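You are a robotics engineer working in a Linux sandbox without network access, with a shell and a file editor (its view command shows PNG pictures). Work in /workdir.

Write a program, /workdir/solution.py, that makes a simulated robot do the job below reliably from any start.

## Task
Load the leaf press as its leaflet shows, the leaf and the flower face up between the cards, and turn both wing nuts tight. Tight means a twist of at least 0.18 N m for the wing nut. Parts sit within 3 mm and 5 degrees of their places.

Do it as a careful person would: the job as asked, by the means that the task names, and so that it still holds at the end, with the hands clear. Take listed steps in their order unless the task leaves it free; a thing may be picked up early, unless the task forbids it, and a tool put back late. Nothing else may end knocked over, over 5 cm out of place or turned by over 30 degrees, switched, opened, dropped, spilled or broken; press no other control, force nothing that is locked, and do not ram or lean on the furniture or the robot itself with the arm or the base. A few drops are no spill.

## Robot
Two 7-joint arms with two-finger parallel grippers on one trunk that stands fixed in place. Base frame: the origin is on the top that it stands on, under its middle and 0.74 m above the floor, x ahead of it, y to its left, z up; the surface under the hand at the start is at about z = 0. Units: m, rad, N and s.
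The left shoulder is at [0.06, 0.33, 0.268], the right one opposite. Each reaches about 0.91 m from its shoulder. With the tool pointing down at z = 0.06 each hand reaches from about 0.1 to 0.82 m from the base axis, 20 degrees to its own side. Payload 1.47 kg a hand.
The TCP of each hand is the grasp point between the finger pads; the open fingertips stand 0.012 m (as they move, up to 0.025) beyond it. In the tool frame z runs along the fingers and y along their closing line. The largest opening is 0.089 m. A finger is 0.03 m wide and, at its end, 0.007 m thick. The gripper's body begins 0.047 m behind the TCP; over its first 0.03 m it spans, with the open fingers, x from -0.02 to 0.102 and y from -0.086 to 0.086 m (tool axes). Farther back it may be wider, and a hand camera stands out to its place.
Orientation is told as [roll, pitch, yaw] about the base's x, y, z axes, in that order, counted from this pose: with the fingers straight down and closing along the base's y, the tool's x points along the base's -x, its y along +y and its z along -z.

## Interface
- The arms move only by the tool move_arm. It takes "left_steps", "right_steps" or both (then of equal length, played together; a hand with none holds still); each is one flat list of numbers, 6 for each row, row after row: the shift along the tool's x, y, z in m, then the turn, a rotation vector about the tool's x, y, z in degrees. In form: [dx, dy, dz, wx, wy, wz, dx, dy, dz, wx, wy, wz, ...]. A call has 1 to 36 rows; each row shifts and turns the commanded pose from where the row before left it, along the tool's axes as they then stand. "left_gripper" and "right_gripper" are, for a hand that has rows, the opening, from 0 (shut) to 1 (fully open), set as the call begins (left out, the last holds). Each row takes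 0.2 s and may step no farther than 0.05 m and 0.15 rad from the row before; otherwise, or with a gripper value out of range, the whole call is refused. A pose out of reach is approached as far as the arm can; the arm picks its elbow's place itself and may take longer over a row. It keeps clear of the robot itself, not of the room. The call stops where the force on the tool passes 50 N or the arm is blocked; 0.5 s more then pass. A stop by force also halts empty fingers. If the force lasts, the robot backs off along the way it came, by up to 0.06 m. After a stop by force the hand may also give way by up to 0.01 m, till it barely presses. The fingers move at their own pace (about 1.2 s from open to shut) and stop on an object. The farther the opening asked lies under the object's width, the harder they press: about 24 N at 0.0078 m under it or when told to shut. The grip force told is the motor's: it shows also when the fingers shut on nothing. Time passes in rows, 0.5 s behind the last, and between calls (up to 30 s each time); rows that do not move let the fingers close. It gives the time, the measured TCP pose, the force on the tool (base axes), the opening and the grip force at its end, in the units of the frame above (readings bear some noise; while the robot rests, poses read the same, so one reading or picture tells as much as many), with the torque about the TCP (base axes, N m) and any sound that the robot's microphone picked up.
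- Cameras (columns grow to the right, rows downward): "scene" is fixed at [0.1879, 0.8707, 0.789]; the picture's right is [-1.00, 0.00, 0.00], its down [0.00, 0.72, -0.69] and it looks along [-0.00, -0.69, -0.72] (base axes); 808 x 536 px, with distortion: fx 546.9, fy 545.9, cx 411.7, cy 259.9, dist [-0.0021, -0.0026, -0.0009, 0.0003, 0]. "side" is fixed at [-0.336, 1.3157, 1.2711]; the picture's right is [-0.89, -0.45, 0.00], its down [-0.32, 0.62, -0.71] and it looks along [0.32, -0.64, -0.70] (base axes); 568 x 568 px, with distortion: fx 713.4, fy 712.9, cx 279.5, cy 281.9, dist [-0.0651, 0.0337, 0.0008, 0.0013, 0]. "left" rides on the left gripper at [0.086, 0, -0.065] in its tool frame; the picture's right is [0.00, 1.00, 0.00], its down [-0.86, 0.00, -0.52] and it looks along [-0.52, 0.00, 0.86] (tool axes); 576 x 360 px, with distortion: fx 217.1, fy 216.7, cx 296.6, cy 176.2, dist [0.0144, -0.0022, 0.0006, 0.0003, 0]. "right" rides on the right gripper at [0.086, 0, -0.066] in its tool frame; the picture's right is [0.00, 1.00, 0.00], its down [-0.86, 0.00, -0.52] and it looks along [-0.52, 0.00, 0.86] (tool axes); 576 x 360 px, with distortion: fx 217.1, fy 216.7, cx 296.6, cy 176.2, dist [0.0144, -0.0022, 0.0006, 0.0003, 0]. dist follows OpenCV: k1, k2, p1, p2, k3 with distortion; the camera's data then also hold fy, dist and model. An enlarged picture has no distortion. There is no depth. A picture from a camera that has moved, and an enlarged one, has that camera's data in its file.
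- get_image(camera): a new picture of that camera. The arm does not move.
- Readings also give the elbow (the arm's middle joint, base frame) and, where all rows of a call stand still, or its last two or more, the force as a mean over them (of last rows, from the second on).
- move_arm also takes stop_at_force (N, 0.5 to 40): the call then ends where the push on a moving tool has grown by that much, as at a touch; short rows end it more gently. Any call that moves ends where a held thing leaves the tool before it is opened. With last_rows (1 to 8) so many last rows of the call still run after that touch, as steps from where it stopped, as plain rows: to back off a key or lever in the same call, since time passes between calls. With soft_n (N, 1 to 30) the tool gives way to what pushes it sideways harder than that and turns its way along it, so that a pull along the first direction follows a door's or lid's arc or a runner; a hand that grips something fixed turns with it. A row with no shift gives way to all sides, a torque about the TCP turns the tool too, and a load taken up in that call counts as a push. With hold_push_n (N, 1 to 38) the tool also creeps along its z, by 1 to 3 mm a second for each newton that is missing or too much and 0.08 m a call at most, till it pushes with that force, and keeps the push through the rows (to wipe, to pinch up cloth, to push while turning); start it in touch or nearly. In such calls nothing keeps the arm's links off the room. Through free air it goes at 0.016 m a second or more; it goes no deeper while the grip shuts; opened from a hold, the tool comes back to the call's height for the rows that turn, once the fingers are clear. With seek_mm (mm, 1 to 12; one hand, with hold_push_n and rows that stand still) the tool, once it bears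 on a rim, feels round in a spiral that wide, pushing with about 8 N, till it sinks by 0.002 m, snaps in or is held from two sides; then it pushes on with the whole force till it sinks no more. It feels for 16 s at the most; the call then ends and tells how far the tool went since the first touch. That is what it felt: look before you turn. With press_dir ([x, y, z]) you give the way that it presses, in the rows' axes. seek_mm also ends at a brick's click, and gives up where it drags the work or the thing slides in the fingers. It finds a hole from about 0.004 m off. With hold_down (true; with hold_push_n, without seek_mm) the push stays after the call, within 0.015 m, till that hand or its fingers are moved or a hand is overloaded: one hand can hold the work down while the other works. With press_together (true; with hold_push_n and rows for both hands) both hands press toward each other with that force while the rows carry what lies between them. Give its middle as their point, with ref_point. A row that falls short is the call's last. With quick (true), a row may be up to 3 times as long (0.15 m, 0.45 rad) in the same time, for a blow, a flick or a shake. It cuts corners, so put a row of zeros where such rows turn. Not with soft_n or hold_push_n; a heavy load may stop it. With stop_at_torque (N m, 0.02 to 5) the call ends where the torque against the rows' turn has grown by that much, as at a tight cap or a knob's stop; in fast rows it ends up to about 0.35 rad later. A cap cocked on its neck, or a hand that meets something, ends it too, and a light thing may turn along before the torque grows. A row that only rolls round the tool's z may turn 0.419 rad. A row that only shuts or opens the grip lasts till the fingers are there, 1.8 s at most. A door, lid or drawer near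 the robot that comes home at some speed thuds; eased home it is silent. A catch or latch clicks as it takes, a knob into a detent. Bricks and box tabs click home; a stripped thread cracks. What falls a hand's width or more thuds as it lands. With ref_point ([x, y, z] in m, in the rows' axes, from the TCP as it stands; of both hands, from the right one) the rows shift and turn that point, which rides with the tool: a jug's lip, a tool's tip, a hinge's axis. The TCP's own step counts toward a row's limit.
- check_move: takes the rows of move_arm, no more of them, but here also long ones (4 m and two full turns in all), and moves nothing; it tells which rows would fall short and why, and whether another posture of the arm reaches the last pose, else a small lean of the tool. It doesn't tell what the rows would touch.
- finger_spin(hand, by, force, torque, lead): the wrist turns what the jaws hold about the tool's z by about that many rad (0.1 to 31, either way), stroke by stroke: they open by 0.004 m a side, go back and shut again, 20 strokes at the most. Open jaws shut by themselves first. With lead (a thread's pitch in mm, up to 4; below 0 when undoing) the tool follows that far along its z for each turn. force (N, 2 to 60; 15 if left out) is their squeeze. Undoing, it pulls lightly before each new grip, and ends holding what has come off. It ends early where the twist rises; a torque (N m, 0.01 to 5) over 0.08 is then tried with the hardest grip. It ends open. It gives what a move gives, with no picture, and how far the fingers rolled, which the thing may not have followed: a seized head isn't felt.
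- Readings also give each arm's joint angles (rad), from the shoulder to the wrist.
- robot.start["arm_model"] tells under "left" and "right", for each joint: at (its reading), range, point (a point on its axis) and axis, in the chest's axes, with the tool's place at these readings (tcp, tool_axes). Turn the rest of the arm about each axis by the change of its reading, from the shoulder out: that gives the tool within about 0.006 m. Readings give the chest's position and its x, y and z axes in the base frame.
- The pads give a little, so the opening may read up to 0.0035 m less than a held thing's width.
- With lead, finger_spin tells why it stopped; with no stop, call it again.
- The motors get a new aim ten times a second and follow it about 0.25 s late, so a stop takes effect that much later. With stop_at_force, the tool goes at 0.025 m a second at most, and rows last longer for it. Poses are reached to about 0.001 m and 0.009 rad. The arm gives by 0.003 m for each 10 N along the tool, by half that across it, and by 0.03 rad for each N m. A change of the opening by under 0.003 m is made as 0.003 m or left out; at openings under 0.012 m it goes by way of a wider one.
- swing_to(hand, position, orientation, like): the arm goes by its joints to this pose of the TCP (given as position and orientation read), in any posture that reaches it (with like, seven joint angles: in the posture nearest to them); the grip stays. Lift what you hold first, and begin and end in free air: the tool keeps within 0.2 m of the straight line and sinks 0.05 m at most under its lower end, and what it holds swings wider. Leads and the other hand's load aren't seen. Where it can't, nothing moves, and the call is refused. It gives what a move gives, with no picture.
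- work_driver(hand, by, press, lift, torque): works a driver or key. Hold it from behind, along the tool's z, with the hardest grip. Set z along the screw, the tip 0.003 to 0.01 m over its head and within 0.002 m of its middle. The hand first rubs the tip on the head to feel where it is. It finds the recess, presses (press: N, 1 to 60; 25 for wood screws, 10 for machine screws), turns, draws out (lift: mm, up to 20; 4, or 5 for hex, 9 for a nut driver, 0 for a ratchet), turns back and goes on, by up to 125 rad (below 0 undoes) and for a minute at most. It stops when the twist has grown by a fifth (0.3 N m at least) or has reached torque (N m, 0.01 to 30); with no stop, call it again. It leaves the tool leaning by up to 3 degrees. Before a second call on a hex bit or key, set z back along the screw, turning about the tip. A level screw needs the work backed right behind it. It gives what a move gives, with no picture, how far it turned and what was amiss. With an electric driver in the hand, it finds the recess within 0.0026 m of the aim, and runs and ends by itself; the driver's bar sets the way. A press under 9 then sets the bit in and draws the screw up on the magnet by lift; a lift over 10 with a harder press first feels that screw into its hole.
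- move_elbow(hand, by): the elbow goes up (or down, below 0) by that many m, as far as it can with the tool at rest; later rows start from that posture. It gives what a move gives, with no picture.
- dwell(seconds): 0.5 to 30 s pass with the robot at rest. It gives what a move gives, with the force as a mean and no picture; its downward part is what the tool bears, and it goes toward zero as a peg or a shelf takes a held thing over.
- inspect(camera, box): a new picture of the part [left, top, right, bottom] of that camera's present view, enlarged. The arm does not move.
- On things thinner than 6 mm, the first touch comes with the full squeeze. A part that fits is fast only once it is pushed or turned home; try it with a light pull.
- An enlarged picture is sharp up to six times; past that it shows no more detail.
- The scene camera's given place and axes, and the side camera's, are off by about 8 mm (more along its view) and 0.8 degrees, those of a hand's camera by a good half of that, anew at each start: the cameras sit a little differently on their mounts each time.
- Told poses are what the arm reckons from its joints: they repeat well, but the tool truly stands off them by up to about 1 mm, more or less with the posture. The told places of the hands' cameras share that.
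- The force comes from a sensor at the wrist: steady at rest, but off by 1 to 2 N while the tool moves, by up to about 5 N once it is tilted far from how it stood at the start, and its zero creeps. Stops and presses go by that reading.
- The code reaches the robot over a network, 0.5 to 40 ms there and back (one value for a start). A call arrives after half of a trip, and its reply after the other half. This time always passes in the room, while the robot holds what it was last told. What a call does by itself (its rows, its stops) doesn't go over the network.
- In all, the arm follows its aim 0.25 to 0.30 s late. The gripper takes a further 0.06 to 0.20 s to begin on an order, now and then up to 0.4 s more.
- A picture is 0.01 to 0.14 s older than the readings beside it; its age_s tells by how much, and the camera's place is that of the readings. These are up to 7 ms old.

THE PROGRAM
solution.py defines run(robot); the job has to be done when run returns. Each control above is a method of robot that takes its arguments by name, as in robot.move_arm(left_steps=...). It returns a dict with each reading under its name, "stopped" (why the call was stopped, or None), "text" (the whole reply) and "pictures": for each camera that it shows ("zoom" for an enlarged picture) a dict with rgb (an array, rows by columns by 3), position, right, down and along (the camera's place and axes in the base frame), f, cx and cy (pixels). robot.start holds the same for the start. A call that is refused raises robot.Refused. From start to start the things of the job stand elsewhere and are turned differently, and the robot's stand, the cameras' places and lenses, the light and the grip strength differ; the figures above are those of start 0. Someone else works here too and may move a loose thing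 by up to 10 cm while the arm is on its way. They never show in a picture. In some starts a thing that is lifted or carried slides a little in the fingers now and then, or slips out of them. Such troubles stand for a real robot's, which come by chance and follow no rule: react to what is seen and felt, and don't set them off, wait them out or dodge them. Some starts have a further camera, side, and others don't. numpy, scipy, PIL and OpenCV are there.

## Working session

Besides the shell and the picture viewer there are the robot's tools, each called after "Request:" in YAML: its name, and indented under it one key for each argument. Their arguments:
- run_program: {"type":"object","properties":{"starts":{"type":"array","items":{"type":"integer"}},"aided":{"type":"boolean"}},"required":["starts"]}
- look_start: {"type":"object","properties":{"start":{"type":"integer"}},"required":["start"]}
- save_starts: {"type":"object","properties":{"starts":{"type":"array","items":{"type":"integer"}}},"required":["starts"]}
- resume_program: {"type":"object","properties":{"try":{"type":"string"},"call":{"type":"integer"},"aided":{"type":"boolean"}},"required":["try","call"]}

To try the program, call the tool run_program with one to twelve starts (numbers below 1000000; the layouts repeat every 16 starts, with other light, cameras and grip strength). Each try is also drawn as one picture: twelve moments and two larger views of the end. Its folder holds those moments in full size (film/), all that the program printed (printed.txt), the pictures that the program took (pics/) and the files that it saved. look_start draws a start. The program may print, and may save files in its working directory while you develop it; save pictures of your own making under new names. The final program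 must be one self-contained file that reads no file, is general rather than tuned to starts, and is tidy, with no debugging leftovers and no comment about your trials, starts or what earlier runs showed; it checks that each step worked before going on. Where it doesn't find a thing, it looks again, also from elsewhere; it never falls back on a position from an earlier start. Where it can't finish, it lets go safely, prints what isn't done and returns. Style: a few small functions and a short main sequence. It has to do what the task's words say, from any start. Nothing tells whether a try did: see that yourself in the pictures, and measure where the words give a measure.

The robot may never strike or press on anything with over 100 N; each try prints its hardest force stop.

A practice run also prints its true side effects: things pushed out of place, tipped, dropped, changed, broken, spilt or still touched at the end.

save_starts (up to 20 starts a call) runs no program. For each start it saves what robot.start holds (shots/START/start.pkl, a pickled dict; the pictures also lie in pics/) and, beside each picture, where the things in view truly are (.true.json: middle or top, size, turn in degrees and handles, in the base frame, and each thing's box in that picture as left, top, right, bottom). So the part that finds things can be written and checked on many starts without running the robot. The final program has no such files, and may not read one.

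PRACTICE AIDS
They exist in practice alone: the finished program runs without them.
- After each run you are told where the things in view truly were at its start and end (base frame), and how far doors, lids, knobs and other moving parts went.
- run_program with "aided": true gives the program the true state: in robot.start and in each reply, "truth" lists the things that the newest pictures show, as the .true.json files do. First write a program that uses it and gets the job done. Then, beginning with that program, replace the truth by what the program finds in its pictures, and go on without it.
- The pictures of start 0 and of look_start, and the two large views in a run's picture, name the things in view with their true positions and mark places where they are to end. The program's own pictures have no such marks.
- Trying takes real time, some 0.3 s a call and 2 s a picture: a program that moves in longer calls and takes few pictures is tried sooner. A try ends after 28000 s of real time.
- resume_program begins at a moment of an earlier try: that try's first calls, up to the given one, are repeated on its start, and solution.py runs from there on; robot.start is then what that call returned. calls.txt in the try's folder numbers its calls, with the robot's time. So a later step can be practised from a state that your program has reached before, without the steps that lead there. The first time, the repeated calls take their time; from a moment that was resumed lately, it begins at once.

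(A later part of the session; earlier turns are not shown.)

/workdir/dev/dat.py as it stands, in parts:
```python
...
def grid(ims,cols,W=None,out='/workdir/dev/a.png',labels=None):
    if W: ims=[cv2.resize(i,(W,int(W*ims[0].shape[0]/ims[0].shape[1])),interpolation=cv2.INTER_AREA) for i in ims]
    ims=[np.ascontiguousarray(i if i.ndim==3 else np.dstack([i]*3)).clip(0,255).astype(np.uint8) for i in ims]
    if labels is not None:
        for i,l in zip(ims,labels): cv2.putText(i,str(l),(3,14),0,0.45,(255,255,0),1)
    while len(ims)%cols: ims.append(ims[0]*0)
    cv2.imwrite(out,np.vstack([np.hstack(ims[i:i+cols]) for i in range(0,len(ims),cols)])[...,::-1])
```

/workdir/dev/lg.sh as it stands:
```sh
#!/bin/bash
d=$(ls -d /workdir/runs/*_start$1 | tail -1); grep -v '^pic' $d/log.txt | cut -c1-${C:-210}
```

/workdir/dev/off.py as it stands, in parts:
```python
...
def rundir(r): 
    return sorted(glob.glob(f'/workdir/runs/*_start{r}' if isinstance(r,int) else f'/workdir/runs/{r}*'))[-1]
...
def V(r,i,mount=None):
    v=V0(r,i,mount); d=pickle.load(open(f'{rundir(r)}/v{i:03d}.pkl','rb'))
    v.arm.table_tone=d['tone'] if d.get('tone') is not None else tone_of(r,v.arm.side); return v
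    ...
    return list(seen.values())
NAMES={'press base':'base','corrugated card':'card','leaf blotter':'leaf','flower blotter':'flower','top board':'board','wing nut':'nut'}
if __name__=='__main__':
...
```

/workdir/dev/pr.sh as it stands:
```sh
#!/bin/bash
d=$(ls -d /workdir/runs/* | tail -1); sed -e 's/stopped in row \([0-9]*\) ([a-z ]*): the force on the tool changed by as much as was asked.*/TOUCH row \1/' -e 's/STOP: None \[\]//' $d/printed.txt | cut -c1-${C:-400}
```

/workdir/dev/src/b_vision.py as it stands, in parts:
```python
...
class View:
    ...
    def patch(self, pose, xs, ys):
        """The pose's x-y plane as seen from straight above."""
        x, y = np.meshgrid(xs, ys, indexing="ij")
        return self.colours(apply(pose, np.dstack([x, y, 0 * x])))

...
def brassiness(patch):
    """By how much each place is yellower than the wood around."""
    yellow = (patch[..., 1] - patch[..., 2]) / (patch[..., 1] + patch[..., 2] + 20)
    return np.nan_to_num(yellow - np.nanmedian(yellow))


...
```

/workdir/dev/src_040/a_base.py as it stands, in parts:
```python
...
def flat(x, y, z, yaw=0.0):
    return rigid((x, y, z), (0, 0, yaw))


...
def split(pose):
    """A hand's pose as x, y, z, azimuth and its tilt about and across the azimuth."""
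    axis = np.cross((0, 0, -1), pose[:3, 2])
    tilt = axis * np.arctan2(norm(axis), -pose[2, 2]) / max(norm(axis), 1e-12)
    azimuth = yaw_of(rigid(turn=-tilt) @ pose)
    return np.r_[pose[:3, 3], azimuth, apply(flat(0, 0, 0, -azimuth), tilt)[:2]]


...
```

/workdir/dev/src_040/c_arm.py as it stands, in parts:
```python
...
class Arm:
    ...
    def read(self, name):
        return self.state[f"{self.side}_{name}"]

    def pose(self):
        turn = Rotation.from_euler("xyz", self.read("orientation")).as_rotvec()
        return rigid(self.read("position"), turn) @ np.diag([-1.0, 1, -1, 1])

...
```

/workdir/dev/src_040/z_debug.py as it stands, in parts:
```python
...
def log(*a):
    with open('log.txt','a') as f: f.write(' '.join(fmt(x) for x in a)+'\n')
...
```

```bash
cd /workdir/dev; cat > nl.sh <<'E'
#!/bin/bash
d=$(ls -d /workdir/runs/*_start$1 | tail -1); awk '/^pic/{p=$2;next} /^DONE (L6|layer 6)/{on=1} !on{next} /^(lying|nut|survey)/{printf "p%s ",p} {print}' $d/log.txt | grep -vE '^(stud|hole|mount|press|choose (check|look)|stroke|  step|in hand|lowered|action|held| \*)' | sed -E 's/ +/ /g; s/stopped short: stopped in row [0-9]+ \([a-z]+ hand\)//; s/; the commanded pose.*//; s/([0-9]\.[0-9]{3})[0-9]+/\1/g; s/\[ /[/g; s/ \]/]/g' | cut -c1-${C:-130}
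E
chmod +x nl.sh; ./nl.sh 88 | head -75
```

```text
DONE L6 712 624.7
p78 nut 0.010 [0.341 -0.088 0.007] 156 [-0.406 -0.913 0.]
choose stand a nut up left 0.009 [0.331 -0.108 0.026 -1.989 -0. 0.] 4
p79 nut 0.009 [0.341 -0.088 0.007] 155.9 [-0.408 -0.912 0.]
took 0.032 0.033 16.7 0.002 0.004 [-0.6 0.4 0]
DROPPED 747.6 [0.218 -0.041 0.11 -1.051 0.003 -0.852]
MISHAP N1 test drop
p85 survey nut 0.00(288,-44,0) nut 0.00(423,-117,0) base 0.00(202,-47,48)
p86 nut 0.125 [0.288 -0.047 0.007] -166.3 [-0.236 0.971 0.]
choose stand a nut up right 0.169 [0.283 -0.025 0.026 1.809 -0. 0.] 4
p87 nut 0.070 [0.288 -0.047 0.007] -166.3 [-0.237 0.971 0.]
MISHAP N1 something is in the hand's way
p93 survey nut 0.00(291,-39,0) nut 0.00(423,-117,0) base 0.00(202,-45,48)
p94 nut 0.142 [0.289 -0.048 0.007] -165.9 [-0.244 0.969 0.]
choose stand a nut up right 0.162 [0.283 -0.026 0.026 1.817 -0. 0.] 4
p95 nut 0.073 [0.288 -0.047 0.007] -165.9 [-0.243 0.97 0.]
MISHAP N1 something is in the hand's way
p101 survey nut 0.00(288,-42,0) nut 0.00(421,-116,0) base 0.00(202,-44,48)
p102 nut 0.082 [0.288 -0.047 0.007] -166.1 [-0.239 0.970 0.]
choose stand a nut up right 0.168 [0.283 -0.025 0.026 1.812 -0. -0.] 4
p103 nut 0.071 [0.288 -0.047 0.007] -166.2 [-0.239 0.971 0.]
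MISHAP N1 something is in the hand's way
p109 survey nut 0.00(288,-43,0) nut 0.00(423,-116,0) base 0.00(202,-48,48)
p110 nut 0.148 [0.288 -0.047 0.007] -165.9 [-0.244 0.969 0.]
choose stand a nut up right 0.182 [0.283 -0.025 0.026 1.817 -0. 0.] 4
p111 nut 0.071 [0.288 -0.046 0.007] -166.2 [-0.239 0.970 0.]
MISHAP N1 something is in the hand's way
p117 survey nut 0.00(423,-117,0) base 0.00(202,-45,48)
p118 nut 0.027 [0.418 -0.110 0.007] -148.5 [0.522 -0.852 0.]
choose stand a nut up right 0.011 [0.429 -0.129 0.026 -1.021 -0. 0.] 4
p119 nut 0.013 [0.418 -0.109 0.007] -149.5 [0.508 -0.861 0.]
took 0.032 0.033 16.7 0.002 0.004 [-0.4 -0.9 -1.1]
p120 nut 0.033 [0.199 -0.045 0.045] 63.27 [0. 0. 1.]
choose set a nut on right 0.010 [0.199 -0.045 0.080 1.104 -0. 0.] 8
p121 nut 0.040 [0.199 -0.045 0.045] 63.27 [0. 0. 1.]
took 0.003 0.003 17.6 0 0 [-0.1 -0.8 -1.2]
DROPPED 1303 [0.234 -0.045 0.113 1.174 0.003 -0.002]
MISHAP N1 test drop
p127 survey nut 0.00(199,-45,63) nut 0.00(286,-42,0) base 0.00(202,-44,48)
p128 nut 0.258 [0.278 -0.024 0.045] -146.1 [0. 0. 1.]
p130 nut 0.022 [0.200 -0.046 0.045] 63.21 [0. 0. 1.]
choose set a nut on left 0.011 [0.200 -0.046 0.080 -2.038 -0. -0.] 8
p131 nut 0.031 [0.200 -0.046 0.045] 63.73 [0. 0. 1.]
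took 0.003 0.003 25.2 0 0 [-0.5 0.3 0.2]
sunk 0.002 [-1.6 3.1 8.7] [[[0.203 -0.046] 47] [[0.262 0.017] -135]]
DONE N1 1748 1409
p133 nut 0.145 [0.288 -0.048 0.007] -165.8 [-0.245 0.969 0.]
choose stand a nut up right 0.190 [0.283 -0.026 0.026 1.818 -0. -0.] 4
p134 nut 0.073 [0.288 -0.047 0.007] -166.1 [-0.239 0.970 0.]
MISHAP N2 the fingers came down on something
p140 survey nut 0.00(285,-42,0) base 0.00(197,-37,48)
p141 nut 0.085 [0.288 -0.047 0.007] -165.3 [-0.253 0.967 0.]
choose stand a nut up right 0.124 [0.282 -0.025 0.026 1.827 -0. 0.] 4
p142 nut 0.067 [0.288 -0.047 0.007] -166 [-0.241 0.970 0.]
MISHAP N2 the fingers came down on something
p148 survey nut 0.00(283,-39,0) base 0.00(197,-33,48)
p149 nut 0.062 [0.288 -0.046 0.007] -166.1 [-0.240 0.970 0.]
choose stand a nut up right 0.104 [0.283 -0.025 0.026 1.813 -0. 0.] 4
p150 nut 0.070 [0.288 -0.047 0.007] -166.1 [-0.239 0.970 0.]
MISHAP N2 the fingers came down on something
p156 survey nut 0.00(286,-41,0) base 0.00(197,-34,48)
p157 nut 0.139 [0.288 -0.047 0.007] -166.5 [-0.234 0.972 0.]
choose stand a nut up right 0.114 [0.283 -0.026 0.026 1.807 -0. 0.] 4
p158 nut 0.072 [0.288 -0.047 0.007] -165.8 [-0.245 0.969 0.]
MISHAP N2 the fingers came down on something
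p164 survey nut 0.00(279,-41,0) base 0.00(197,-35,48)
p165 nut 0.116 [0.288 -0.046 0.007] -164.7 [-0.263 0.964 0.]
choose stand a nut up right 0.126 [0.282 -0.025 0.026 1.837 -0. 0.] 4
p166 nut 0.065 [0.288 -0.047 0.007] -165.6 [-0.248 0.968 0.]
MISHAP N2 the fingers came down on something
p172 survey nut 0.00(286,-41,0) base 0.00(197,-32,48)
p173 nut 0.093 [0.288 -0.047 0.007] -166.5 [-0.233 0.972 0.]
choose stand a nut up right 0.110 [0.282 -0.026 0.026 1.806 -0. -0.] 4
p174 nut 0.069 [0.288 -0.047 0.007] -165.7 [-0.247 0.968 0.]
MISHAP N2 the fingers came down on something
```

```bash
cd /workdir/dev; ./nl.sh 89 | head -45; echo; echo =====; ./nl.sh 91 | head -50
```

```text
DONE L6 622.6 500.3
p71 nut 0.025 [0.405 0.070 0.] 99.02 [0. 0. 1.]
choose set a nut on left 0.006 [0.405 0.070 0.035 -1.413 -0. -0.] 8
p72 nut 0.018 [0.405 0.070 0.] 99.06 [0. 0. 1.]
took 0.003 0.003 25.3 0 0 [0.2 -0.3 0.7]
DROPPED 654.6 [0.289 0.134 0.112 -1.036 0.002 -0.002]
MISHAP N1 test drop
p78 survey nut 0.00(342,68,0) nut 0.00(427,165,0) base 0.00(225,147,-12)
p79 nut 0.307 [0.341 0.083 0.045] 147.7 [0. 0. 1.]
p80 nut 0.038 [0.340 0.058 0.007] 159.3 [0.353 0.935 0.]
choose stand a nut up right 0.051 [0.348 0.079 0.026 1.209 -0. 0.] 4
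p81 nut 0.041 [0.340 0.058 0.007] 159.2 [0.355 0.934 0.]
MISHAP N1 the fingers came down on something
p87 survey nut 0.00(343,66,0) nut 0.00(427,167,0) base 0.00(225,147,-12)
p88 nut 0.052 [0.340 0.059 0.007] 158.7 [0.362 0.931 0.]
choose stand a nut up right 0.052 [0.348 0.080 0.026 1.199 -0. 0.] 4
p89 nut 0.043 [0.340 0.058 0.007] 160.3 [0.337 0.941 0.]
MISHAP N1 the fingers came down on something
p95 survey nut 0.00(342,66,0) nut 0.00(427,167,0) base 0.00(225,147,-12)
p96 nut 0.017 [0.339 0.058 0.007] 158.6 [0.364 0.931 0.]
choose stand a nut up left 0.057 [0.348 0.079 0.026 1.197 -0. 0.] 4
p97 nut 0.033 [0.341 0.058 0.007] 160.3 [0.336 0.941 0.]
MISHAP N1 the fingers came down on something
p103 survey nut 0.00(342,67,0) nut 0.00(427,164,0) base 0.00(225,147,-12)
p104 nut 0.017 [0.339 0.059 0.007] 157.4 [0.384 0.923 0.]
choose stand a nut up left 0.055 [0.348 0.080 0.026 1.175 -0. -0.] 4
p105 nut 0.032 [0.340 0.058 0.007] 160.4 [0.335 0.941 0.]
MISHAP N1 the fingers came down on something
p111 survey nut 0.00(343,66,0) nut 0.00(427,167,0) base 0.00(225,147,-12)
p112 nut 0.067 [0.340 0.059 0.007] 157.7 [0.380 0.924 0.]
choose stand a nut up right 0.051 [0.349 0.080 0.026 1.180 -0. 0.] 4
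p113 nut 0.042 [0.340 0.058 0.007] 159.6 [0.348 0.937 0.]
MISHAP N1 the fingers came down on something
p119 survey nut 0.00(336,66,0) nut 0.00(427,166,0) base 0.00(225,147,-12)
p120 nut 0.042 [0.339 0.059 0.007] 157.6 [0.380 0.924 0.]
choose stand a nut up right 0.059 [0.348 0.079 0.026 1.180 -0. -0.] 4
p121 nut 0.045 [0.34 0.058 0.007] 159.6 [0.348 0.937 0.]
MISHAP N1 the fingers came down on something
p127 survey nut 0.00(337,66,0) nut 0.00(427,165,0) base 0.00(225,147,-12)
p128 nut 0.023 [0.339 0.059 0.007] 157 [0.391 0.920 0.]
choose stand a nut up left 0.061 [0.348 0.080 0.026 1.168 -0. 0.] 4
p129 nut 0.032 [0.341 0.059 0.007] 160 [0.342 0.939 0.]
MISHAP N1 the fingers came down on something
p135 survey nut 0.00(343,64,0) nut 0.00(427,166,0) base 0.00(227,147,-12)
p136 nut 0.004 [0.340 0.059 0.007] 157.7 [0.378 0.925 0.]

=====
DONE L6 1039 918.6
p106 nut 0.011 [0.318 -0.134 0.007] -171.8 [0.142 -0.989 0.]
choose stand a nut up left 0.009 [0.321 -0.156 0.026 -1.428 -0. 0.] 4
p107 nut 0.007 [0.318 -0.134 0.007] -172.3 [0.134 -0.990 0.]
took 0.032 0.033 16.6 0.001 0.004 [-1 0.8 0.7]
DROPPED 1078 [0.196 -0.071 0.11 -2.093 0.001 -0.737]
MISHAP N1 test drop
p113 survey nut 0.00(252,-121,0) nut 0.00(331,-86,0) base 0.00(145,-82,-48)
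p114 nut 0.043 [0.259 -0.124 0.007] -141.1 [-0.627 0.778 0.]
choose stand a nut up right 0.106 [0.245 -0.107 0.026 2.249 -0. -0.] 6
p115 nut 0.033 [0.259 -0.125 0.007] -137.6 [-0.674 0.737 0.]
MISHAP N1 something is in the hand's way
p121 survey nut 0.00(255,-121,0) nut 0.00(336,-88,0) base 0.00(147,-79,-48)
p122 nut 0.058 [0.260 -0.124 0.007] -140.6 [-0.634 0.772 0.]
choose stand a nut up right 0.147 [0.245 -0.107 0.026 2.258 -0. 0.] 6
p123 nut 0.032 [0.259 -0.125 0.007] -137.1 [-0.680 0.733 0.]
MISHAP N1 something is in the hand's way
p129 survey nut 0.00(253,-122,0) nut 0.00(334,-89,0) base 0.00(147,-80,-48)
p130 nut 0.060 [0.260 -0.124 0.007] -140.4 [-0.637 0.770 0.]
choose stand a nut up right 0.148 [0.245 -0.107 0.026 2.262 -0. -0.] 6
p131 nut 0.033 [0.259 -0.125 0.007] -137.7 [-0.673 0.739 0.]
MISHAP N1 something is in the hand's way
p137 survey nut 0.00(252,-121,0) nut 0.00(333,-88,0) base 0.00(147,-82,-48)
p138 nut 0.024 [0.259 -0.124 0.007] -138.4 [-0.663 0.748 0.]
choose stand a nut up right 0.15 [0.244 -0.107 0.026 2.296 -0. -0.] 6
p139 nut 0.035 [0.259 -0.125 0.007] -137 [-0.682 0.731 0.]
MISHAP N1 something is in the hand's way
p145 survey nut 0.00(252,-122,0) nut 0.00(334,-89,0) base 0.00(147,-79,-48)
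p146 nut 0.021 [0.259 -0.124 0.007] -137.5 [-0.675 0.737 0.]
choose stand a nut up left 0.162 [0.244 -0.108 0.026 2.313 -0. -0.] 4
p147 nut 0.031 [0.259 -0.125 0.007] -137.5 [-0.675 0.737 0.]
MISHAP N1 something is in the hand's way
p153 survey nut 0.00(253,-121,0) nut 0.00(334,-88,0) base 0.00(147,-79,-48)
p154 nut 0.018 [0.259 -0.124 0.007] -140.6 [-0.634 0.772 0.]
choose stand a nut up right 0.161 [0.245 -0.107 0.026 2.258 -0. -0.] 6
p155 nut 0.032 [0.259 -0.125 0.007] -138.2 [-0.667 0.745 0.]
MISHAP N1 something is in the hand's way
p161 survey nut 0.00(252,-121,0) nut 0.00(331,-88,0) base 0.00(147,-82,-48)
p162 nut 0.083 [0.260 -0.125 0.007] -138.9 [-0.657 0.753 0.]
choose stand a nut up right 0.152 [0.245 -0.108 0.026 2.288 -0. -0.] 6
p163 nut 0.033 [0.259 -0.125 0.007] -137.7 [-0.672 0.740 0.]
MISHAP N1 something is in the hand's way
p169 survey nut 0.00(253,-120,0) nut 0.00(333,-87,0) base 0.00(147,-80,-48)
p170 nut 0.021 [0.259 -0.124 0.007] -140 [-0.642 0.766 0.]
choose stand a nut up right 0.168 [0.245 -0.107 0.026 2.268 -0. -0.] 6
p171 nut 0.032 [0.259 -0.125 0.007] -136.9 [-0.682 0.730 0.]
MISHAP N1 something is in the hand's way
p177 survey nut 0.00(253,-122,0) nut 0.00(334,-89,0) base 0.00(147,-80,-48)
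p178 nut 0.038 [0.259 -0.125 0.007] -136.9 [-0.683 0.730 0.]
choose stand a nut up left 0.167 [0.244 -0.109 0.026 2.322 -0. 0.] 4
```

```bash
cd /workdir/dev; ./nl.sh 92 | head -40; ./lg.sh 91 | grep -E '^ \*' | tail -n +1 | grep -v asked | cut -c1-260 | head -8; ./lg.sh 91 | grep -E 'MISHAP' | cut -c1-100 | sort | uniq -c; ./lg.sh 89 | grep -E '^ \*' | sed -n '8,10p' | cut -c1-130;  python - <<'E'
from off import *
grid([V('042_start88',i).rgb for i in (86,87)]+[V('042_start89',i).rgb for i in (80,81)]+[V('042_start91',i).rgb for i in (114,115)],3,500,labels=[86,87,80,81,114,115])
E
```

```text
DONE L6 602.9 489.1
p66 nut 0.021 [0.368 -0.180 0.007] 144.7 [0.577 0.816 0.]
choose stand a nut up left 0.015 [0.381 -0.161 0.026 0.954 -0. 0.] 9
p67 nut 0.016 [0.368 -0.180 0.007] 144.7 [0.578 0.816 0.]
took 0.032 0.033 16 0.002 0.004 [-1.2 -0.1 0.2]
DROPPED 661.4 [0.238 -0.142 0.110 -2.100 -0.001 -0.613]
MISHAP N1 test drop
p73 survey nut 0.00(280,-136,0) nut 0.00(354,-301,0) base 0.00(192,-147,-24)
p74 nut 0.214 [0.289 -0.137 0.007] 87.2 [-0.998 0.048 0.]
choose stand a nut up left 0.238 [0.267 -0.136 0.026 3.092 -0. 0.] 4
p75 nut 0.173 [0.290 -0.135 0.007] 93.21 [-0.998 -0.056 0.]
MISHAP N1 something is in the hand's way
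p81 survey nut 0.00(354,-296,0) base 0.00(195,-147,-24)
p82 nut 0.006 [0.362 -0.297 0.007] 85.36 [-0.996 0.080 0.]
choose stand a nut up right 0.113 [0.348 -0.296 0.026 -0.080 0. -0.] 4
p83 nut 0.008 [0.362 -0.298 0.007] 85.03 [-0.996 0.086 0.]
took 0.032 0.033 16.8 0.002 0.004 [-0.3 -0.8 0.1]
p84 nut 0.059 [0.192 -0.146 0.052] 150.3 [-0.495 -0.868 0.]
choose stand a nut up right 0.146 [0.186 -0.157 0.071 1.052 0. -0.] 5
p85 nut 0.281 [0.189 -0.149 0.045] 170.8 [0. 0. 1.]
MISHAP N1 the nut lies otherwise than before
p91 survey nut 0.00(188,-156,0) nut 0.00(283,-132,0) base 0.00(195,-149,-24)
p92 nut 0.052 [0.192 -0.145 0.052] 151.6 [-0.476 -0.879 0.]
choose stand a nut up right 0.150 [0.186 -0.157 0.071 1.074 0. -0.] 5
p93 nut 0.268 [0.192 -0.144 0.052] 157.4 [-0.384 -0.923 0.]
took 0.031 0.033 16.8 0.002 0.004 [0 -0.6 -0.1]
MISHAP N1 the right arm : the held thing left the tool
p99 survey nut 0.00(179,-128,0) nut 0.00(280,-135,0) base 0.00(192,-146,-24)
p100 nut 0.012 [0.180 -0.132 0.045] 93.79 [0. 0. 1.]
choose set a nut on left 0.011 [0.180 -0.132 0.080 -1.504 -0. -0.] 8
p101 nut 0.013 [0.180 -0.132 0.045] 93.51 [0. 0. 1.]
took 0.003 0.003 25.1 0 0 [-0.8 -0.3 0.1]
DROPPED 1197 [0.252 -0.139 0.110 -0.694 -0.005 0.006]
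MISHAP N1 test drop
p108 survey nut 0.00(180,-132,93) nut 0.00(259,-111,0) base 0.00(195,-147,-24)
p109 nut 0.342 [0.285 -0.139 0.052] 128.8 [-0.779 -0.626 0.]
p110 nut 1
MISHAP N1 the nut is not where it was
p116 survey nut 0.00(264,-112,0) nut 0.00(279,-144,0) base 0.00(192,-147,-24)
p117 nut 0.050 [0.266 -0.119 0.007] -172.9 [-0.124 0.992 0.]
 * 541.3 left [ 0.2344  0.3717  0.0862 -0.0816  0.      0.    ] [-0.6 0.9 -0.1] elb 0.333 stopped in row 4 (left hand): the held thing left the tool; the commanded pose is now the measured one []
 * 542.6 left [ 0.2345  0.371   0.1503 -0.0816  0.      0.    ] [-0.4 0.6 0.1] elb 0.3271  []
 * 671.3 left [ 0.1971 -0.0843  0.0874 -1.1306  0.      0.085 ] [-0.7 0.4 -1] elb 0.4141  [left hand out of reach, approached as far as the arm can: row 2 (row 2: joint 1 at its end (1 is at the shoulder); shor
 * 675.8 left [ 0.2407  0.3718  0.0846 -0.0526 -0.007   0.002 ] [-0.5 0.5 -1] elb 0.2841  []
 * 676.9 left [ 0.2366  0.3719  0.0707 -0.0526 -0.007  -0.    ] [-0.5 0.5 -0.8] elb 0.2839  []
 * 681.1 left [ 0.2366  0.3718  0.0558 -0.0506 -0.012   0.005 ] [-0.7 0.6 -0.1] elb 0.2879  []
 * 682.5 left [ 0.237   0.3714  0.0964 -0.0526 -0.01    0.004 ] [-0.6 0.6 -0.1] elb 0.2819  []
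 * 957.4 left [ 0.2406  0.3704  0.0757 -0.0296 -0.009   0.    ] [-0.4 0.8 0.7] elb 0.3248  []
      1 MISHAP L6 the board does not go over the studs
      1 MISHAP L6 the left arm stopped short: out of reach
      1 MISHAP L6 the left arm stopped short: stopped in row 4 (left hand): the held thing left the tool; th
     19 MISHAP N1 something is in the hand's way
      1 MISHAP N1 test drop
 * 854.7 right [0.3479 0.0802 0.059  1.2236 0.002  0.005 ] [-0.1 0.5 -0.1] elb 0.5229 stopped in row 3 (right hand): the force on 
 * 978.7 left [ 0.3482  0.0799  0.0584  1.2306  0.     -0.007 ] [-0.4 -0.6 0.1] elb 0.559 stopped in row 5 (left hand): the force 
 * 1086 left [ 0.3482  0.0799  0.0586  1.2286 -0.002   0.    ] [-0.5 -0.8 0] elb 0.559 stopped in row 3 (left hand): the force on 
```

View /workdir/dev/a.png

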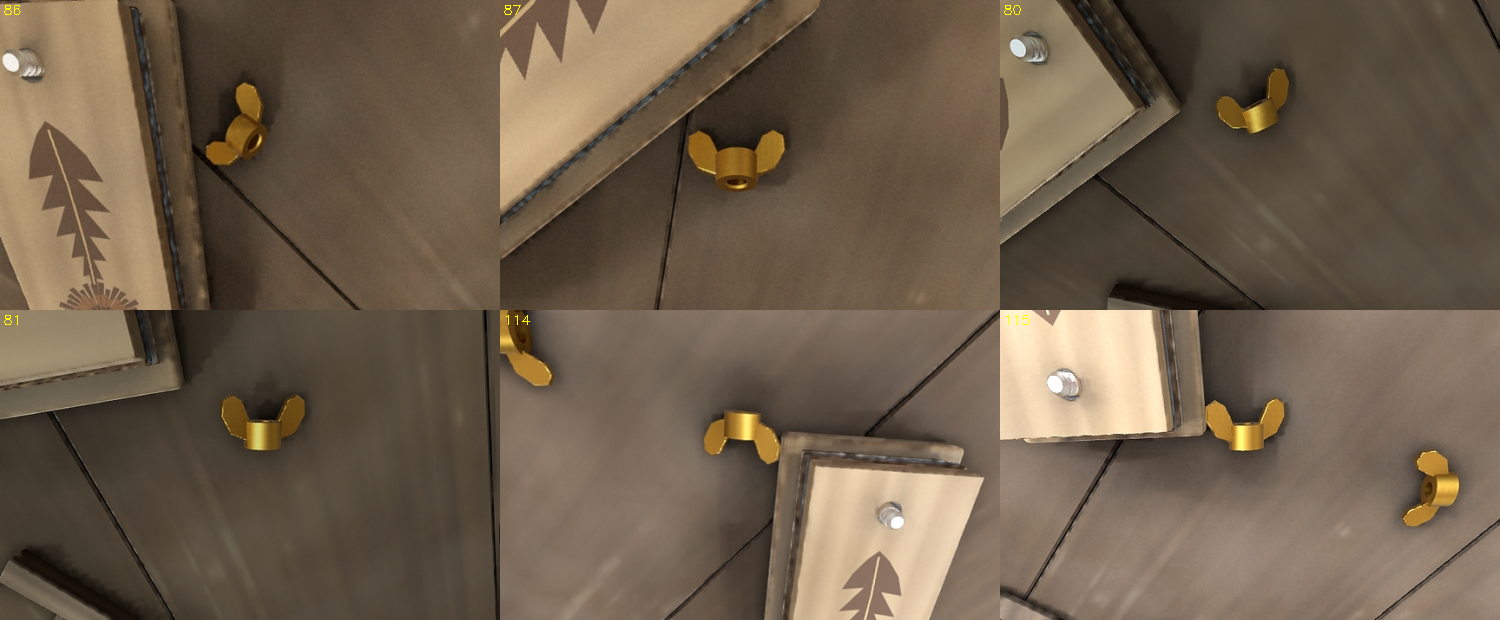

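```bash
cd /workdir/dev; ./lg.sh 91 | awk '/DONE L5/{on=1} /DONE L6/{on=0} on' | grep -vE '^(stud|hole)' | sed -E 's/ +/ /g; s/the force on the tool changed by as much as was asked.*/ASKED/' | cut -c1-230; for s in 88 89 91 92; do ./lg.sh $s | grep -E 'MISHAP (L|mak|find)' | cut -c1-140; done
```

```text
DONE L5 491.8 313
choose look at the board left 0.005649 [ 0.2275 0.3723 0.145 -0.1047 -0. -0. ] 1
lying board 0.9777 [0.2345 0.3718 0.0259] 175.1 [0.2028 0.49 ] err(0 -0 -0) tilt 0
choose take layer 6 left 0.00546 [ 0.2345 0.372 0.0409 -0.0847 -0.0086 0.0035] 4
action load_slab
press 0.8839 [ 0.1962 -0.0773] -68.86 0.1206
lying board 0.9821 [0.2344 0.3718 0.0261] 175.2 [0.0994 0.1379] err(0 -0 0) tilt 0
took 0.0561 0.056 16.4 0 0.004657 [-0.2 0.5 -0.2]
 * 541.3 left [ 0.2344 0.3717 0.0862 -0.0816 0. 0. ] [-0.6 0.9 -0.1] elb 0.333 stopped in row 4 (left hand): the held thing left the tool; the commanded pose is now the measured one []
MISHAP L6 the left arm stopped short: stopped in row 4 (left hand): the held thing left the tool; the commanded pose is now the measured one
 * 542.6 left [ 0.2345 0.371 0.1503 -0.0816 0. 0. ] [-0.4 0.6 0.1] elb 0.3271 []
survey board 0.92(230,369,176) nut 0.00(333,-88,0) nut 0.00(319,-143,0) base 0.00(197,-77,-69)
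choose look at the board left 0.01147 [ 0.23 0.3696 0.145 -0.0524 -0. -0. ] 1
lying board 0.9821 [0.2349 0.372 0.0261] 177.7 [0.01 0.3874] err(-0 -0 0) tilt 0
choose take layer 6 left 0.009361 [ 0.2349 0.3721 0.0411 -0.04 -0.0068 0.0002] 4
action load_slab
press 0.8929 [ 0.1963 -0.077 ] -68.87 0.225
lying board 0.9821 [0.2353 0.372 0.0265] 177.7 [0.0559 0.1748] err(0 -0 0) tilt 0
took 0.0561 0.056 17.3 0 0.004657 [-0.8 0.4 0.3]
in hand 0.6957 [-0.0235 -2.6593 2.6792] [ -0.2206 146.3372 -105.3 ]
 * 671.3 left [ 0.1971 -0.0843 0.0874 -1.1306 0. 0.085 ] [-0.7 0.4 -1] elb 0.4141 [left hand out of reach, approached as far as the arm can: row 2 (row 2: joint 1 at its end (1 is at the shoulder); shor
MISHAP L6 the left arm stopped short: out of reach
 * 675.8 left [ 0.2407 0.3718 0.0846 -0.0526 -0.007 0.002 ] [-0.5 0.5 -1] elb 0.2841 []
 * 676.9 left [ 0.2366 0.3719 0.0707 -0.0526 -0.007 -0. ] [-0.5 0.5 -0.8] elb 0.2839 []
 * 680 left [ 0.2366 0.3718 0.0558 -0.0506 -0.012 0.005 ] [-0.6 0.6 -0.9] elb 0.2879 stopped in row 13 (left hand): ASKED
 * 681.1 left [ 0.2366 0.3718 0.0558 -0.0506 -0.012 0.005 ] [-0.7 0.6 -0.1] elb 0.2879 []
 * 682.5 left [ 0.237 0.3714 0.0964 -0.0526 -0.01 0.004 ] [-0.6 0.6 -0.1] elb 0.2819 []
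survey board 0.95(235,367,176) nut 0.00(319,-143,0) nut 0.00(334,-86,0) base 0.00(160,-88,-51)
choose check layer 6 left 0.00309 [ 0.16 -0.0881 0.15 -0.8901 -0. -0. ] 1
press 0.8661 [ 0.16 -0.0854] -50.01 -0.0154
check card 0.8036 0.397 [-0.6231 1.443 -0.4579]
choose look at the board left 0.01335 [ 0.235 0.3674 0.145 -0.0524 -0. -0. ] 1
lying board 0.9955 [0.2386 0.3711 0.026 ] 177.9 [0.2109 0.1523] err(1 0 0) tilt 0
choose take layer 6 left 0.01366 [ 0.2386 0.3711 0.041 -0.0372 -0.0027 0.0037] 4
action load_slab
press 0.875 [ 0.1601 -0.0857] -50.07 0.04573
lying board 0.9777 [0.2386 0.3712 0.0261] 177.8 [0.1849 0.3223] err(1 0 0) tilt 0
took 0.0561 0.056 16.4 0 0.004657 [-0.3 0.5 -0.1]
in hand 0.9828 [-0.0222 -0.1953 -3.1064] [ 0.005 218.0904 13.8545]
 * 824.6 left [ 0.1627 -0.0896 0.0825 -0.8865 -0.001 0.22 ] [-0.4 0.9 1.6] elb 0.5291 stopped in row 7 (left hand): ASKED
lowered 0.02147 [-0.4 0.9 1.6] [-0.01 0.02 -0.04]
in hand 0.9028 [-0. -0.0674 0.0144] [-0.0002 -1.665 -0.1761]
 * 830 left [ 0.1629 -0.09 0.0827 -0.8849 0.003 0.217 ] [0 0.1 0.9] elb 0.529 stopped in row 7 (left hand): ASKED
lowered 0.02134 [0 0.1 0.9] [-0.02 0.03 -0.01]
in hand 0.9 [-0. 0.0366 0.0394] [ 0. -0.9758 0.5005]
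 * 834.4 left [ 0.1624 -0.0898 0.0826 -0.8849 0.003 0.215 ] [-0.4 0.7 1.1] elb 0.53 stopped in row 8 (left hand): ASKED
lowered 0.02127 [-0.4 0.7 1.1] [-0.07 -0.02 -0.01]
MISHAP L6 the board does not go over the studs
 * 844.9 left [ 0.2385 0.3712 0.0522 -0.0316 -0.012 0.006 ] [-0.5 0.5 -0.4] elb 0.402 stopped in row 14 (left hand): ASKED
survey board 0.95(235,369,176) nut 0.00(319,-144,0) nut 0.00(334,-89,0) base 0.00(147,-80,-48)
choose check layer 6 left 0.007057 [ 0.1475 -0.0802 0.15 -0.8378 -0. 0. ] 1
press 0.8929 [ 0.147 -0.0765] -47.96 0.09861
check card 0.8125 0.4433 [ 0.2798 1.3449 -0.5102]
choose look at the board left 0.01736 [ 0.235 0.3699 0.145 -0.0524 -0. -0. ] 1
lying board 0.9688 [0.2404 0.3708 0.0266] 178.5 [-0.0832 0.2729] err(0 -0 1) tilt 0
choose take layer 6 left 0.01213 [ 0.2553 0.3705 0.0416 -0.0253 -0.0048 -0.0015] 2
action restage
choose shift the board left 0.006383 [ 0.2404 0.3709 0.0416 -0.0253 -0.0048 -0.0015] 3
grasp -3.269e-34 7.017e-15
lying board 0.9955 [0.2401 0.3707 0.0261] 178.4 [0.1519 0.2394] err(0 -0 0) tilt 0
 * 957.4 left [ 0.2406 0.3704 0.0757 -0.0296 -0.009 0. ] [-0.4 0.8 0.7] elb 0.3248 []
 * 958.5 left [ 0.2406 0.3704 0.0755 -0.0296 -0.009 0. ] [-0.3 0.6 0.6] elb 0.3249 []
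took 0.0561 0.056 16.6 0 0.004657 [-0.6 0.9 0.9]
 * 969.3 left [ 0.2407 0.3703 0.0862 -0.0276 -0.009 -0. ] [-1 0.8 -0.7] elb 0.3218 []
choose take layer 6 left 0.00455 [ 0.21 0.0977 0.041 -0.1571 -0. 0. ] 4
action load_slab
press 0.9018 [ 0.1469 -0.0769] -47.81 0.138
lying board 1 [0.2098 0.0976 0.0259] 171.3 [0.2047 0.4799] err(-0 -0 -0) tilt 0
took 0.0561 0.056 16.4 0 0.004657 [-0.4 1 0.8]
in hand 0.8864 [-0.0002 0.2024 0.1001] [ 0.0005 1.2962 10.3995]
 * 1026 left [ 0.1467 -0.078 0.06 -0.8376 -0. -0.002 ] [-0.5 1.5 1.8] elb 0.5519 stopped in row 21 (left hand): ASKED
lowered 0.0008781 [-0.5 1.5 1.8] [-0.17 0 -0.02]
choose check layer 6 left 0.00531 [ 0.1469 -0.0769 0.15 2.3072 -0. 0. ] 1
press 0.7679 [ 0.1471 -0.0771] -47.78 -0.1141
check board 0.8661 0.7012 [ 0.1914 -0.6036 0.8498]
MISHAP L5 the left arm stopped short: stopped in row 16 (left hand): the held thing left the tool; the commanded pose is now the measured on
MISHAP L5 the fingers did not close on the part
MISHAP L6 the left arm stopped short: stopped in row 4 (left hand): the held thing left the tool; the commanded pose is now the measured one
MISHAP L6 the left arm stopped short: out of reach
MISHAP L6 the board does not go over the studs
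```

```bash
cd /workdir/dev; grep -n -B3 '^in hand' ../runs/042_start91/log.txt | grep -E 'pic|in hand' | tail -10 | cut -c1-100; python - <<'E'
from off import *
L=open(rundir('042_start91')+'/log.txt').read().split('\n'); ids=[];p=0
for l in L:
    if l.startswith('pic'): p=int(l.split()[1])
    if l.startswith('in hand'): ids.append(p)
ids=ids[-5:]; ids=[ids[0],ids[1],ids[4],ids[0]-1]
for i in ids: print(i,[(t['centre'],t['yaw'],t['tilt']) for t in V('042_start91',i).truth if t['name'] in('top board','press base')])
grid([V('042_start91',i).rgb for i in ids],2,700,labels=ids)
E
grep -nE ' (65[0-9]|66[0-9]|67[01])\.[0-9] s' ../runs/042_start91/calls.txt | cut -c1-120 | head -30
```

```text
170-pic 69
172:in hand 0.6957 [-0.0235 -2.6593  2.6792] [  -0.2206  146.3372 -105.3   ]
207-pic 84
209:in hand 0.9828 [-0.0222 -0.1953 -3.1064] [  0.005  218.0904  13.8545]
212-pic 85
214:in hand 0.9028 [-0.     -0.0674  0.0144] [-0.0002 -1.665  -0.1761]
217-pic 86
219:in hand 0.9 [-0.      0.0366  0.0394] [ 0.     -0.9758  0.5005]
262-pic 103
264:in hand 0.8864 [-0.0002  0.2024  0.1001] [ 0.0005  1.2962 10.3995]
69 [([0.161, -0.085, 0.027], 129.0, 0), ([0.195, -0.078, 0.067], 111.0, 19)]
84 [([0.147, -0.077, 0.027], 132.0, 0), ([0.16, -0.086, 0.065], 130.0, 13)]
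103 [([0.147, -0.077, 0.027], 132.0, 0), ([0.148, -0.078, 0.067], 133.0, 1)]
68 [([0.196, -0.077, 0.027], 111.0, 0), ([0.235, 0.372, 0.02], 177.0, 0)]
413:413 650.4 s move_arm
414:414 651.5 s move_arm
415:415 652.6 s move_arm
416:416 653.8 s move_arm
417:417 659.7 s move_arm
418:418 660.9 s move_arm
419:419 662.5 s move_arm
420:420 663.3 s move_arm
421:421 664.6 s move_arm
422:422 668.9 s move_arm
423:423 670.1 s move_arm
424:424 670.1 s inspect
425:425 671.3 s move_arm
```

View /workdir/dev/a.png

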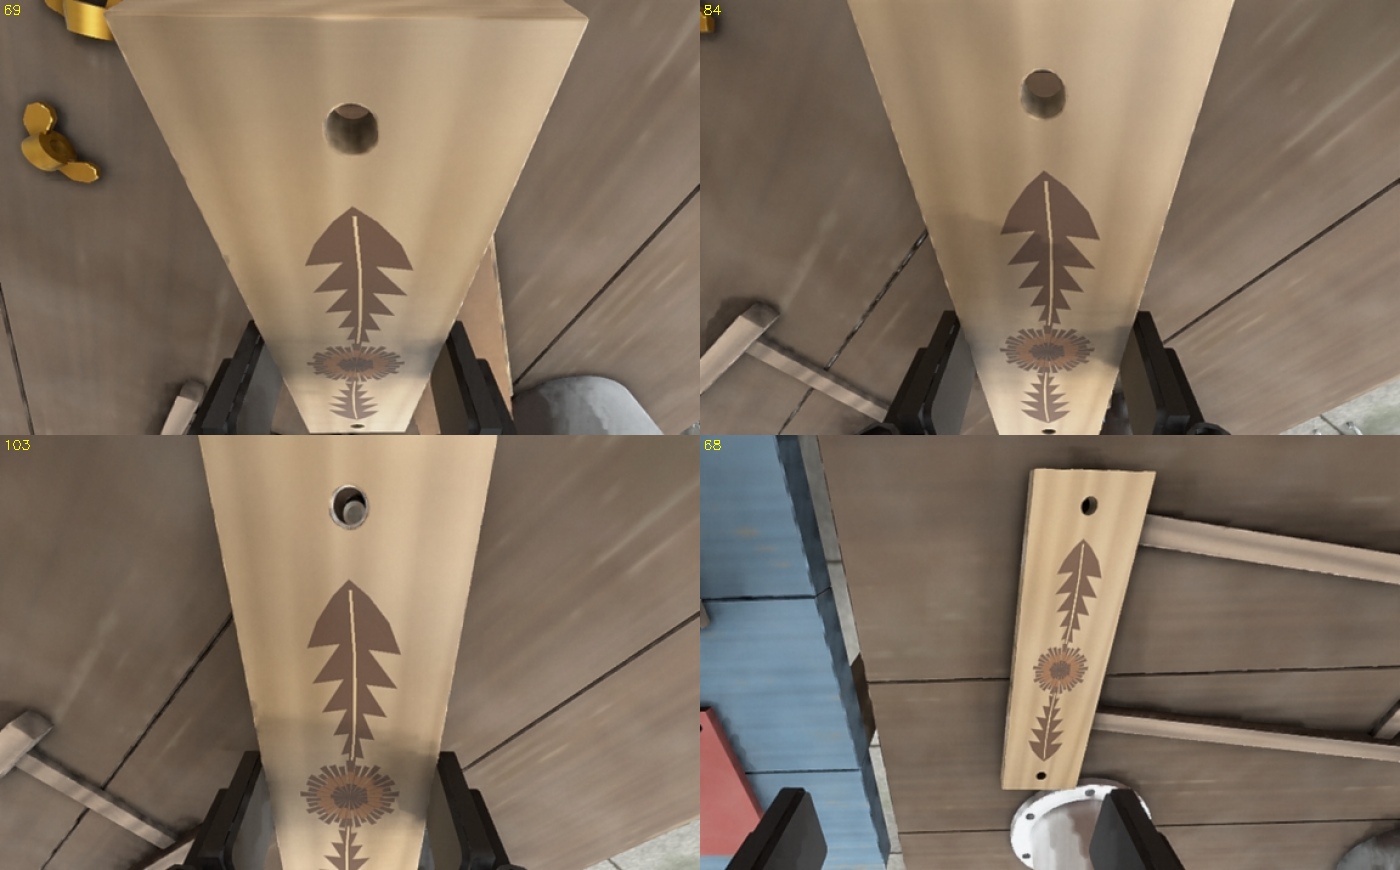

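```bash
cd /workdir/runs; for f in 0[234]*/log.txt; do awk -v f=$f '/^lying/{l=$0} /^in hand/{s=$0; gsub(/[][]/," ",s); split(s,a," "); if (a[8]>25||a[8]<-25||a[6]>2||a[6]<-2) print f, substr(l,1,60), "|", a[3],a[4],a[5],a[6],a[7],a[8],a[9]}' $f; done; grep -c '^in hand' 038_start75/log.txt; ../dev/lg.sh 75 | grep -E -A4 'lying board' | grep -E 'lying|in hand|MISHAP|DROP' | cut -c1-140; ls 042_start91/film | head -20; grep -h "left the tool" 0[234]*/log.txt | grep '^ \*' | awk '{print $2,$3,$4,$5,$6,$7,$8}' | head -40
```

```text
020_start9/log.txt lying card 1 [ 0.1793 -0.0068  0.0184] 29.09 [0.2305 0.    ] | 0.9 -0.6915 0.2454 1.0522 -0.3157 155.4189 -2.1829
029_start36/log.txt lying card 0.9732 [ 0.2273 -0.0674  0.0187] 4.918 [-0.1796 - | 0.775 -0.0477 0.483 -2.0777 -0.0367 -7.7733 -2.2065
029_start42/log.txt lying card 1 [0.2084 0.1473 0.0184] 6.062 [ 0.1628 -0.    ] | 0.9138 -0.0044 0.1288 -5.5299 -0.0004 1.5947 0.281
030_start48/log.txt lying leaf 1 [ 0.2541 -0.2078  0.0174] -20.81 [ 0.3111 -0.   | 0.9375 -0.0004 0.1237 -2.8084 0.0008 2.5821 1.0558
040_start77/log.txt lying card 1 [ 0.2771 -0.2823  0.0182] 177.4 [-0.0423 -0.311 | 0.6923 -0.0027 -0.8994 2.0374 0.0166 -40.4072 -14.2302
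040_start77/log.txt lying card 1 [ 0.2771 -0.2823  0.0182] 177.4 [-0.0423 -0.311 | 0.9107 -0.0137 0.9765 -2.294 -0.0165 35.4092 15.63
042_start88/log.txt lying card 1 [ 0.299  -0.2742  0.0179] 178.1 [-0.2845 -0.113 | 0.881 0.0868 0.8842 -4.4538 0.0324 -5.107 -1.1478
042_start91/log.txt lying board 0.9821 [0.2353 0.372  0.0265] 177.7 [0.0559 0.17 | 0.6957 -0.0235 -2.6593 2.6792 -0.2206 146.3372 -105.3
042_start91/log.txt lying board 0.9777 [0.2386 0.3712 0.0261] 177.8 [0.1849 0.32 | 0.9828 -0.0222 -0.1953 -3.1064 0.005 218.0904 13.8545
6
lying board 0.9866 [0.2351 0.3722 0.0263] 175 [ 0.0014 -0.0284] err(1 0 0) tilt 0
lying board 0.9777 [0.2349 0.3722 0.0265] 175.1 [ 0.0045 -0.179 ] err(1 0 1) tilt 0
DROPPED 1331 [ 0.1934 -0.0786  0.0872 -1.2236 -0.     -0.003 ]
MISHAP L6 test drop
lying board 1 [ 0.2673 -0.0793  0.0126] -69.62 [0.1406 0.2407] err(-1 -1 1) tilt 0
lying board 1 [ 0.2664 -0.0796  0.0123] -69.6 [0.0783 0.0529] err(-2 -2 0) tilt 0
MISHAP L6 the left arm stopped short: stopped in row 11 (left hand): the held thing left the tool; the commanded pose is now the measured on
lying board 1 [0.2163 0.0505 0.0124] 148.5 [-0.0829  0.5251] err(-1 -2 0) tilt 0
lying board 1 [0.2158 0.0515 0.0123] 148.5 [-0.0899  0.178 ] err(-1 -1 0) tilt 0
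lying board 0.9062 [0.2112 0.0969 0.0262] -9.398 [-0.0962  0.8817] err(-1 -1 0) tilt 0
in hand 0.825 [-0.0044 -0.4578 -0.2141] [-0.0345 -0.3143 -7.5772]
00_0s.png
01_66s.png
02_167s.png
03_270s.png
04_524s.png
05_810s.png
06_1113s.png
07_1374s.png
08_1884s.png
09_2324s.png
10_3023s.png
11_3320s.png
1362 right [0.1601 0.0827 0.0289 2.3736 0.004
192.9 right [ 0.2149 0.0574 0.0361 -0.3626
576.7 left [ 0.2901 0.2225 0.0882 -0.2336
192.6 right [ 0.2381 -0.1654 0.0857 -0.1676
533.5 left [ 0.2891 0.1101 0.0867 -0.5606
293.8 right [ 0.2701 0.104 0.0632 0.0346
537.3 right [ 0.2251 -0.1669 0.0865 -0.3736
891.2 left [ 0.3139 0.0946 0.1109 -2.4786
987.4 right [ 0.3948 0.0792 0.0294 2.3586
1136 right [ 0.392 0.0781 0.0296 2.4646
1276 right [ 0.3911 0.0772 0.0321 2.4976
1388 right [ 0.3888 0.0741 0.0313 2.5656
311.6 right [ 0.2818 -0.1124 0.0306 1.3579
1235 right [ 0.1923 -0.1672 0.048 -0.3806
1539 right [ 0.3389 -0.179 0.0257 -0.6286
574.2 right [ 0.2916 -0.0214 0.0305 0.3036
706.9 left [ 0.2041 -0.0463 0.0294 -2.8295
320.3 right [ 0.2529 -0.0652 0.0347 0.8286
470.3 right [ 0.255 -0.0644 0.0338 0.8249
471.7 right [ 0.2554 -0.0659 0.0344 0.827
859.1 left [ 0.2551 -0.0679 0.0332 -2.3178
962.2 right [ 0.2602 -0.0722 0.0321 0.8346
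1448 left [ 0.2898 0.0539 0.0864 -0.2701
865.4 right [0.2898 0.1221 0.0855 0.0336 0.002
1238 right [ 0.3367 -0.3129 0.0861 -0.0536
1773 left [ 0.3562 0.164 0.031 -0.2183
221.7 left [ 0.1779 -0.1406 0.0364 -0.2446
452.4 right [ 0.3167 -0.1465 0.0429 -0.1516
594.4 right [ 0.2898 -0.3585 0.0856 -0.2456
1183 right [ 0.2889 -0.056 0.081 -0.1656
447.5 left [ 0.29 0.0312 0.0857 -1.6026
541.3 left [ 0.2344 0.3717 0.0862 -0.0816
1069 right [ 0.1838 -0.1573 0.1104 0.5216
```

```bash
cd /workdir/dev; python - <<'E'
from off import *
ims=[];lab=[]
for i in (84,85,93,75):
    v=V('042_start92',i); t=[t for t in v.truth if t['name']=='wing nut']; print(i,[(x['centre'],x['yaw'],x['tilt']) for x in t])
    c=min(t,key=lambda x:norm(np.array(x['centre'][:2])-((0.19,-0.146) if i>80 else (0.285,-0.136))))['centre']
    axis=np.arange(-0.045,0.045,0.0003); p=v.patch(flat(*c),axis,axis); b=brassiness(p)
    ims+=[np.nan_to_num(p),np.dstack([np.clip(b*800+60,0,255)]*3),np.dstack([(b>0.11)*255.,(b>0.06)*255.,b*0])]; lab+=[i]*3
grid(ims,6,250,labels=lab)
E
grep -h '^nut' ../runs/0[234]*/log.txt | sed 's/[][]/ /g' | awk '$5>0.04{printf "%.2f\n",$2}' | sort -n | uniq -c | tr -s ' ' | tr '\n' ';'
```

```text
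84 [([0.282, -0.136, 0.009], -90.0, 73), ([0.189, -0.153, 0.052], -30.0, 90)]
85 [([0.282, -0.136, 0.009], -90.0, 73), ([0.189, -0.153, 0.052], -30.0, 90)]
93 [([0.282, -0.136, 0.009], -90.0, 73), ([0.189, -0.153, 0.052], -30.0, 90)]
75 [([0.282, -0.136, 0.009], -90.0, 73), ([0.354, -0.297, 0.007], -96.0, 90)]
 8 0.01; 18 0.02; 12 0.03; 14 0.04; 6 0.05; 1 0.06; 1 0.07; 2 0.26; 1 0.27; 1 0.28; 1 0.31; 1 0.34; 1 0.35; 1 0.44; 2 0.46; 2 0.51; 1 0.54; 2 0.55; 2 0.57; 2 0.58; 1 0.59;
```

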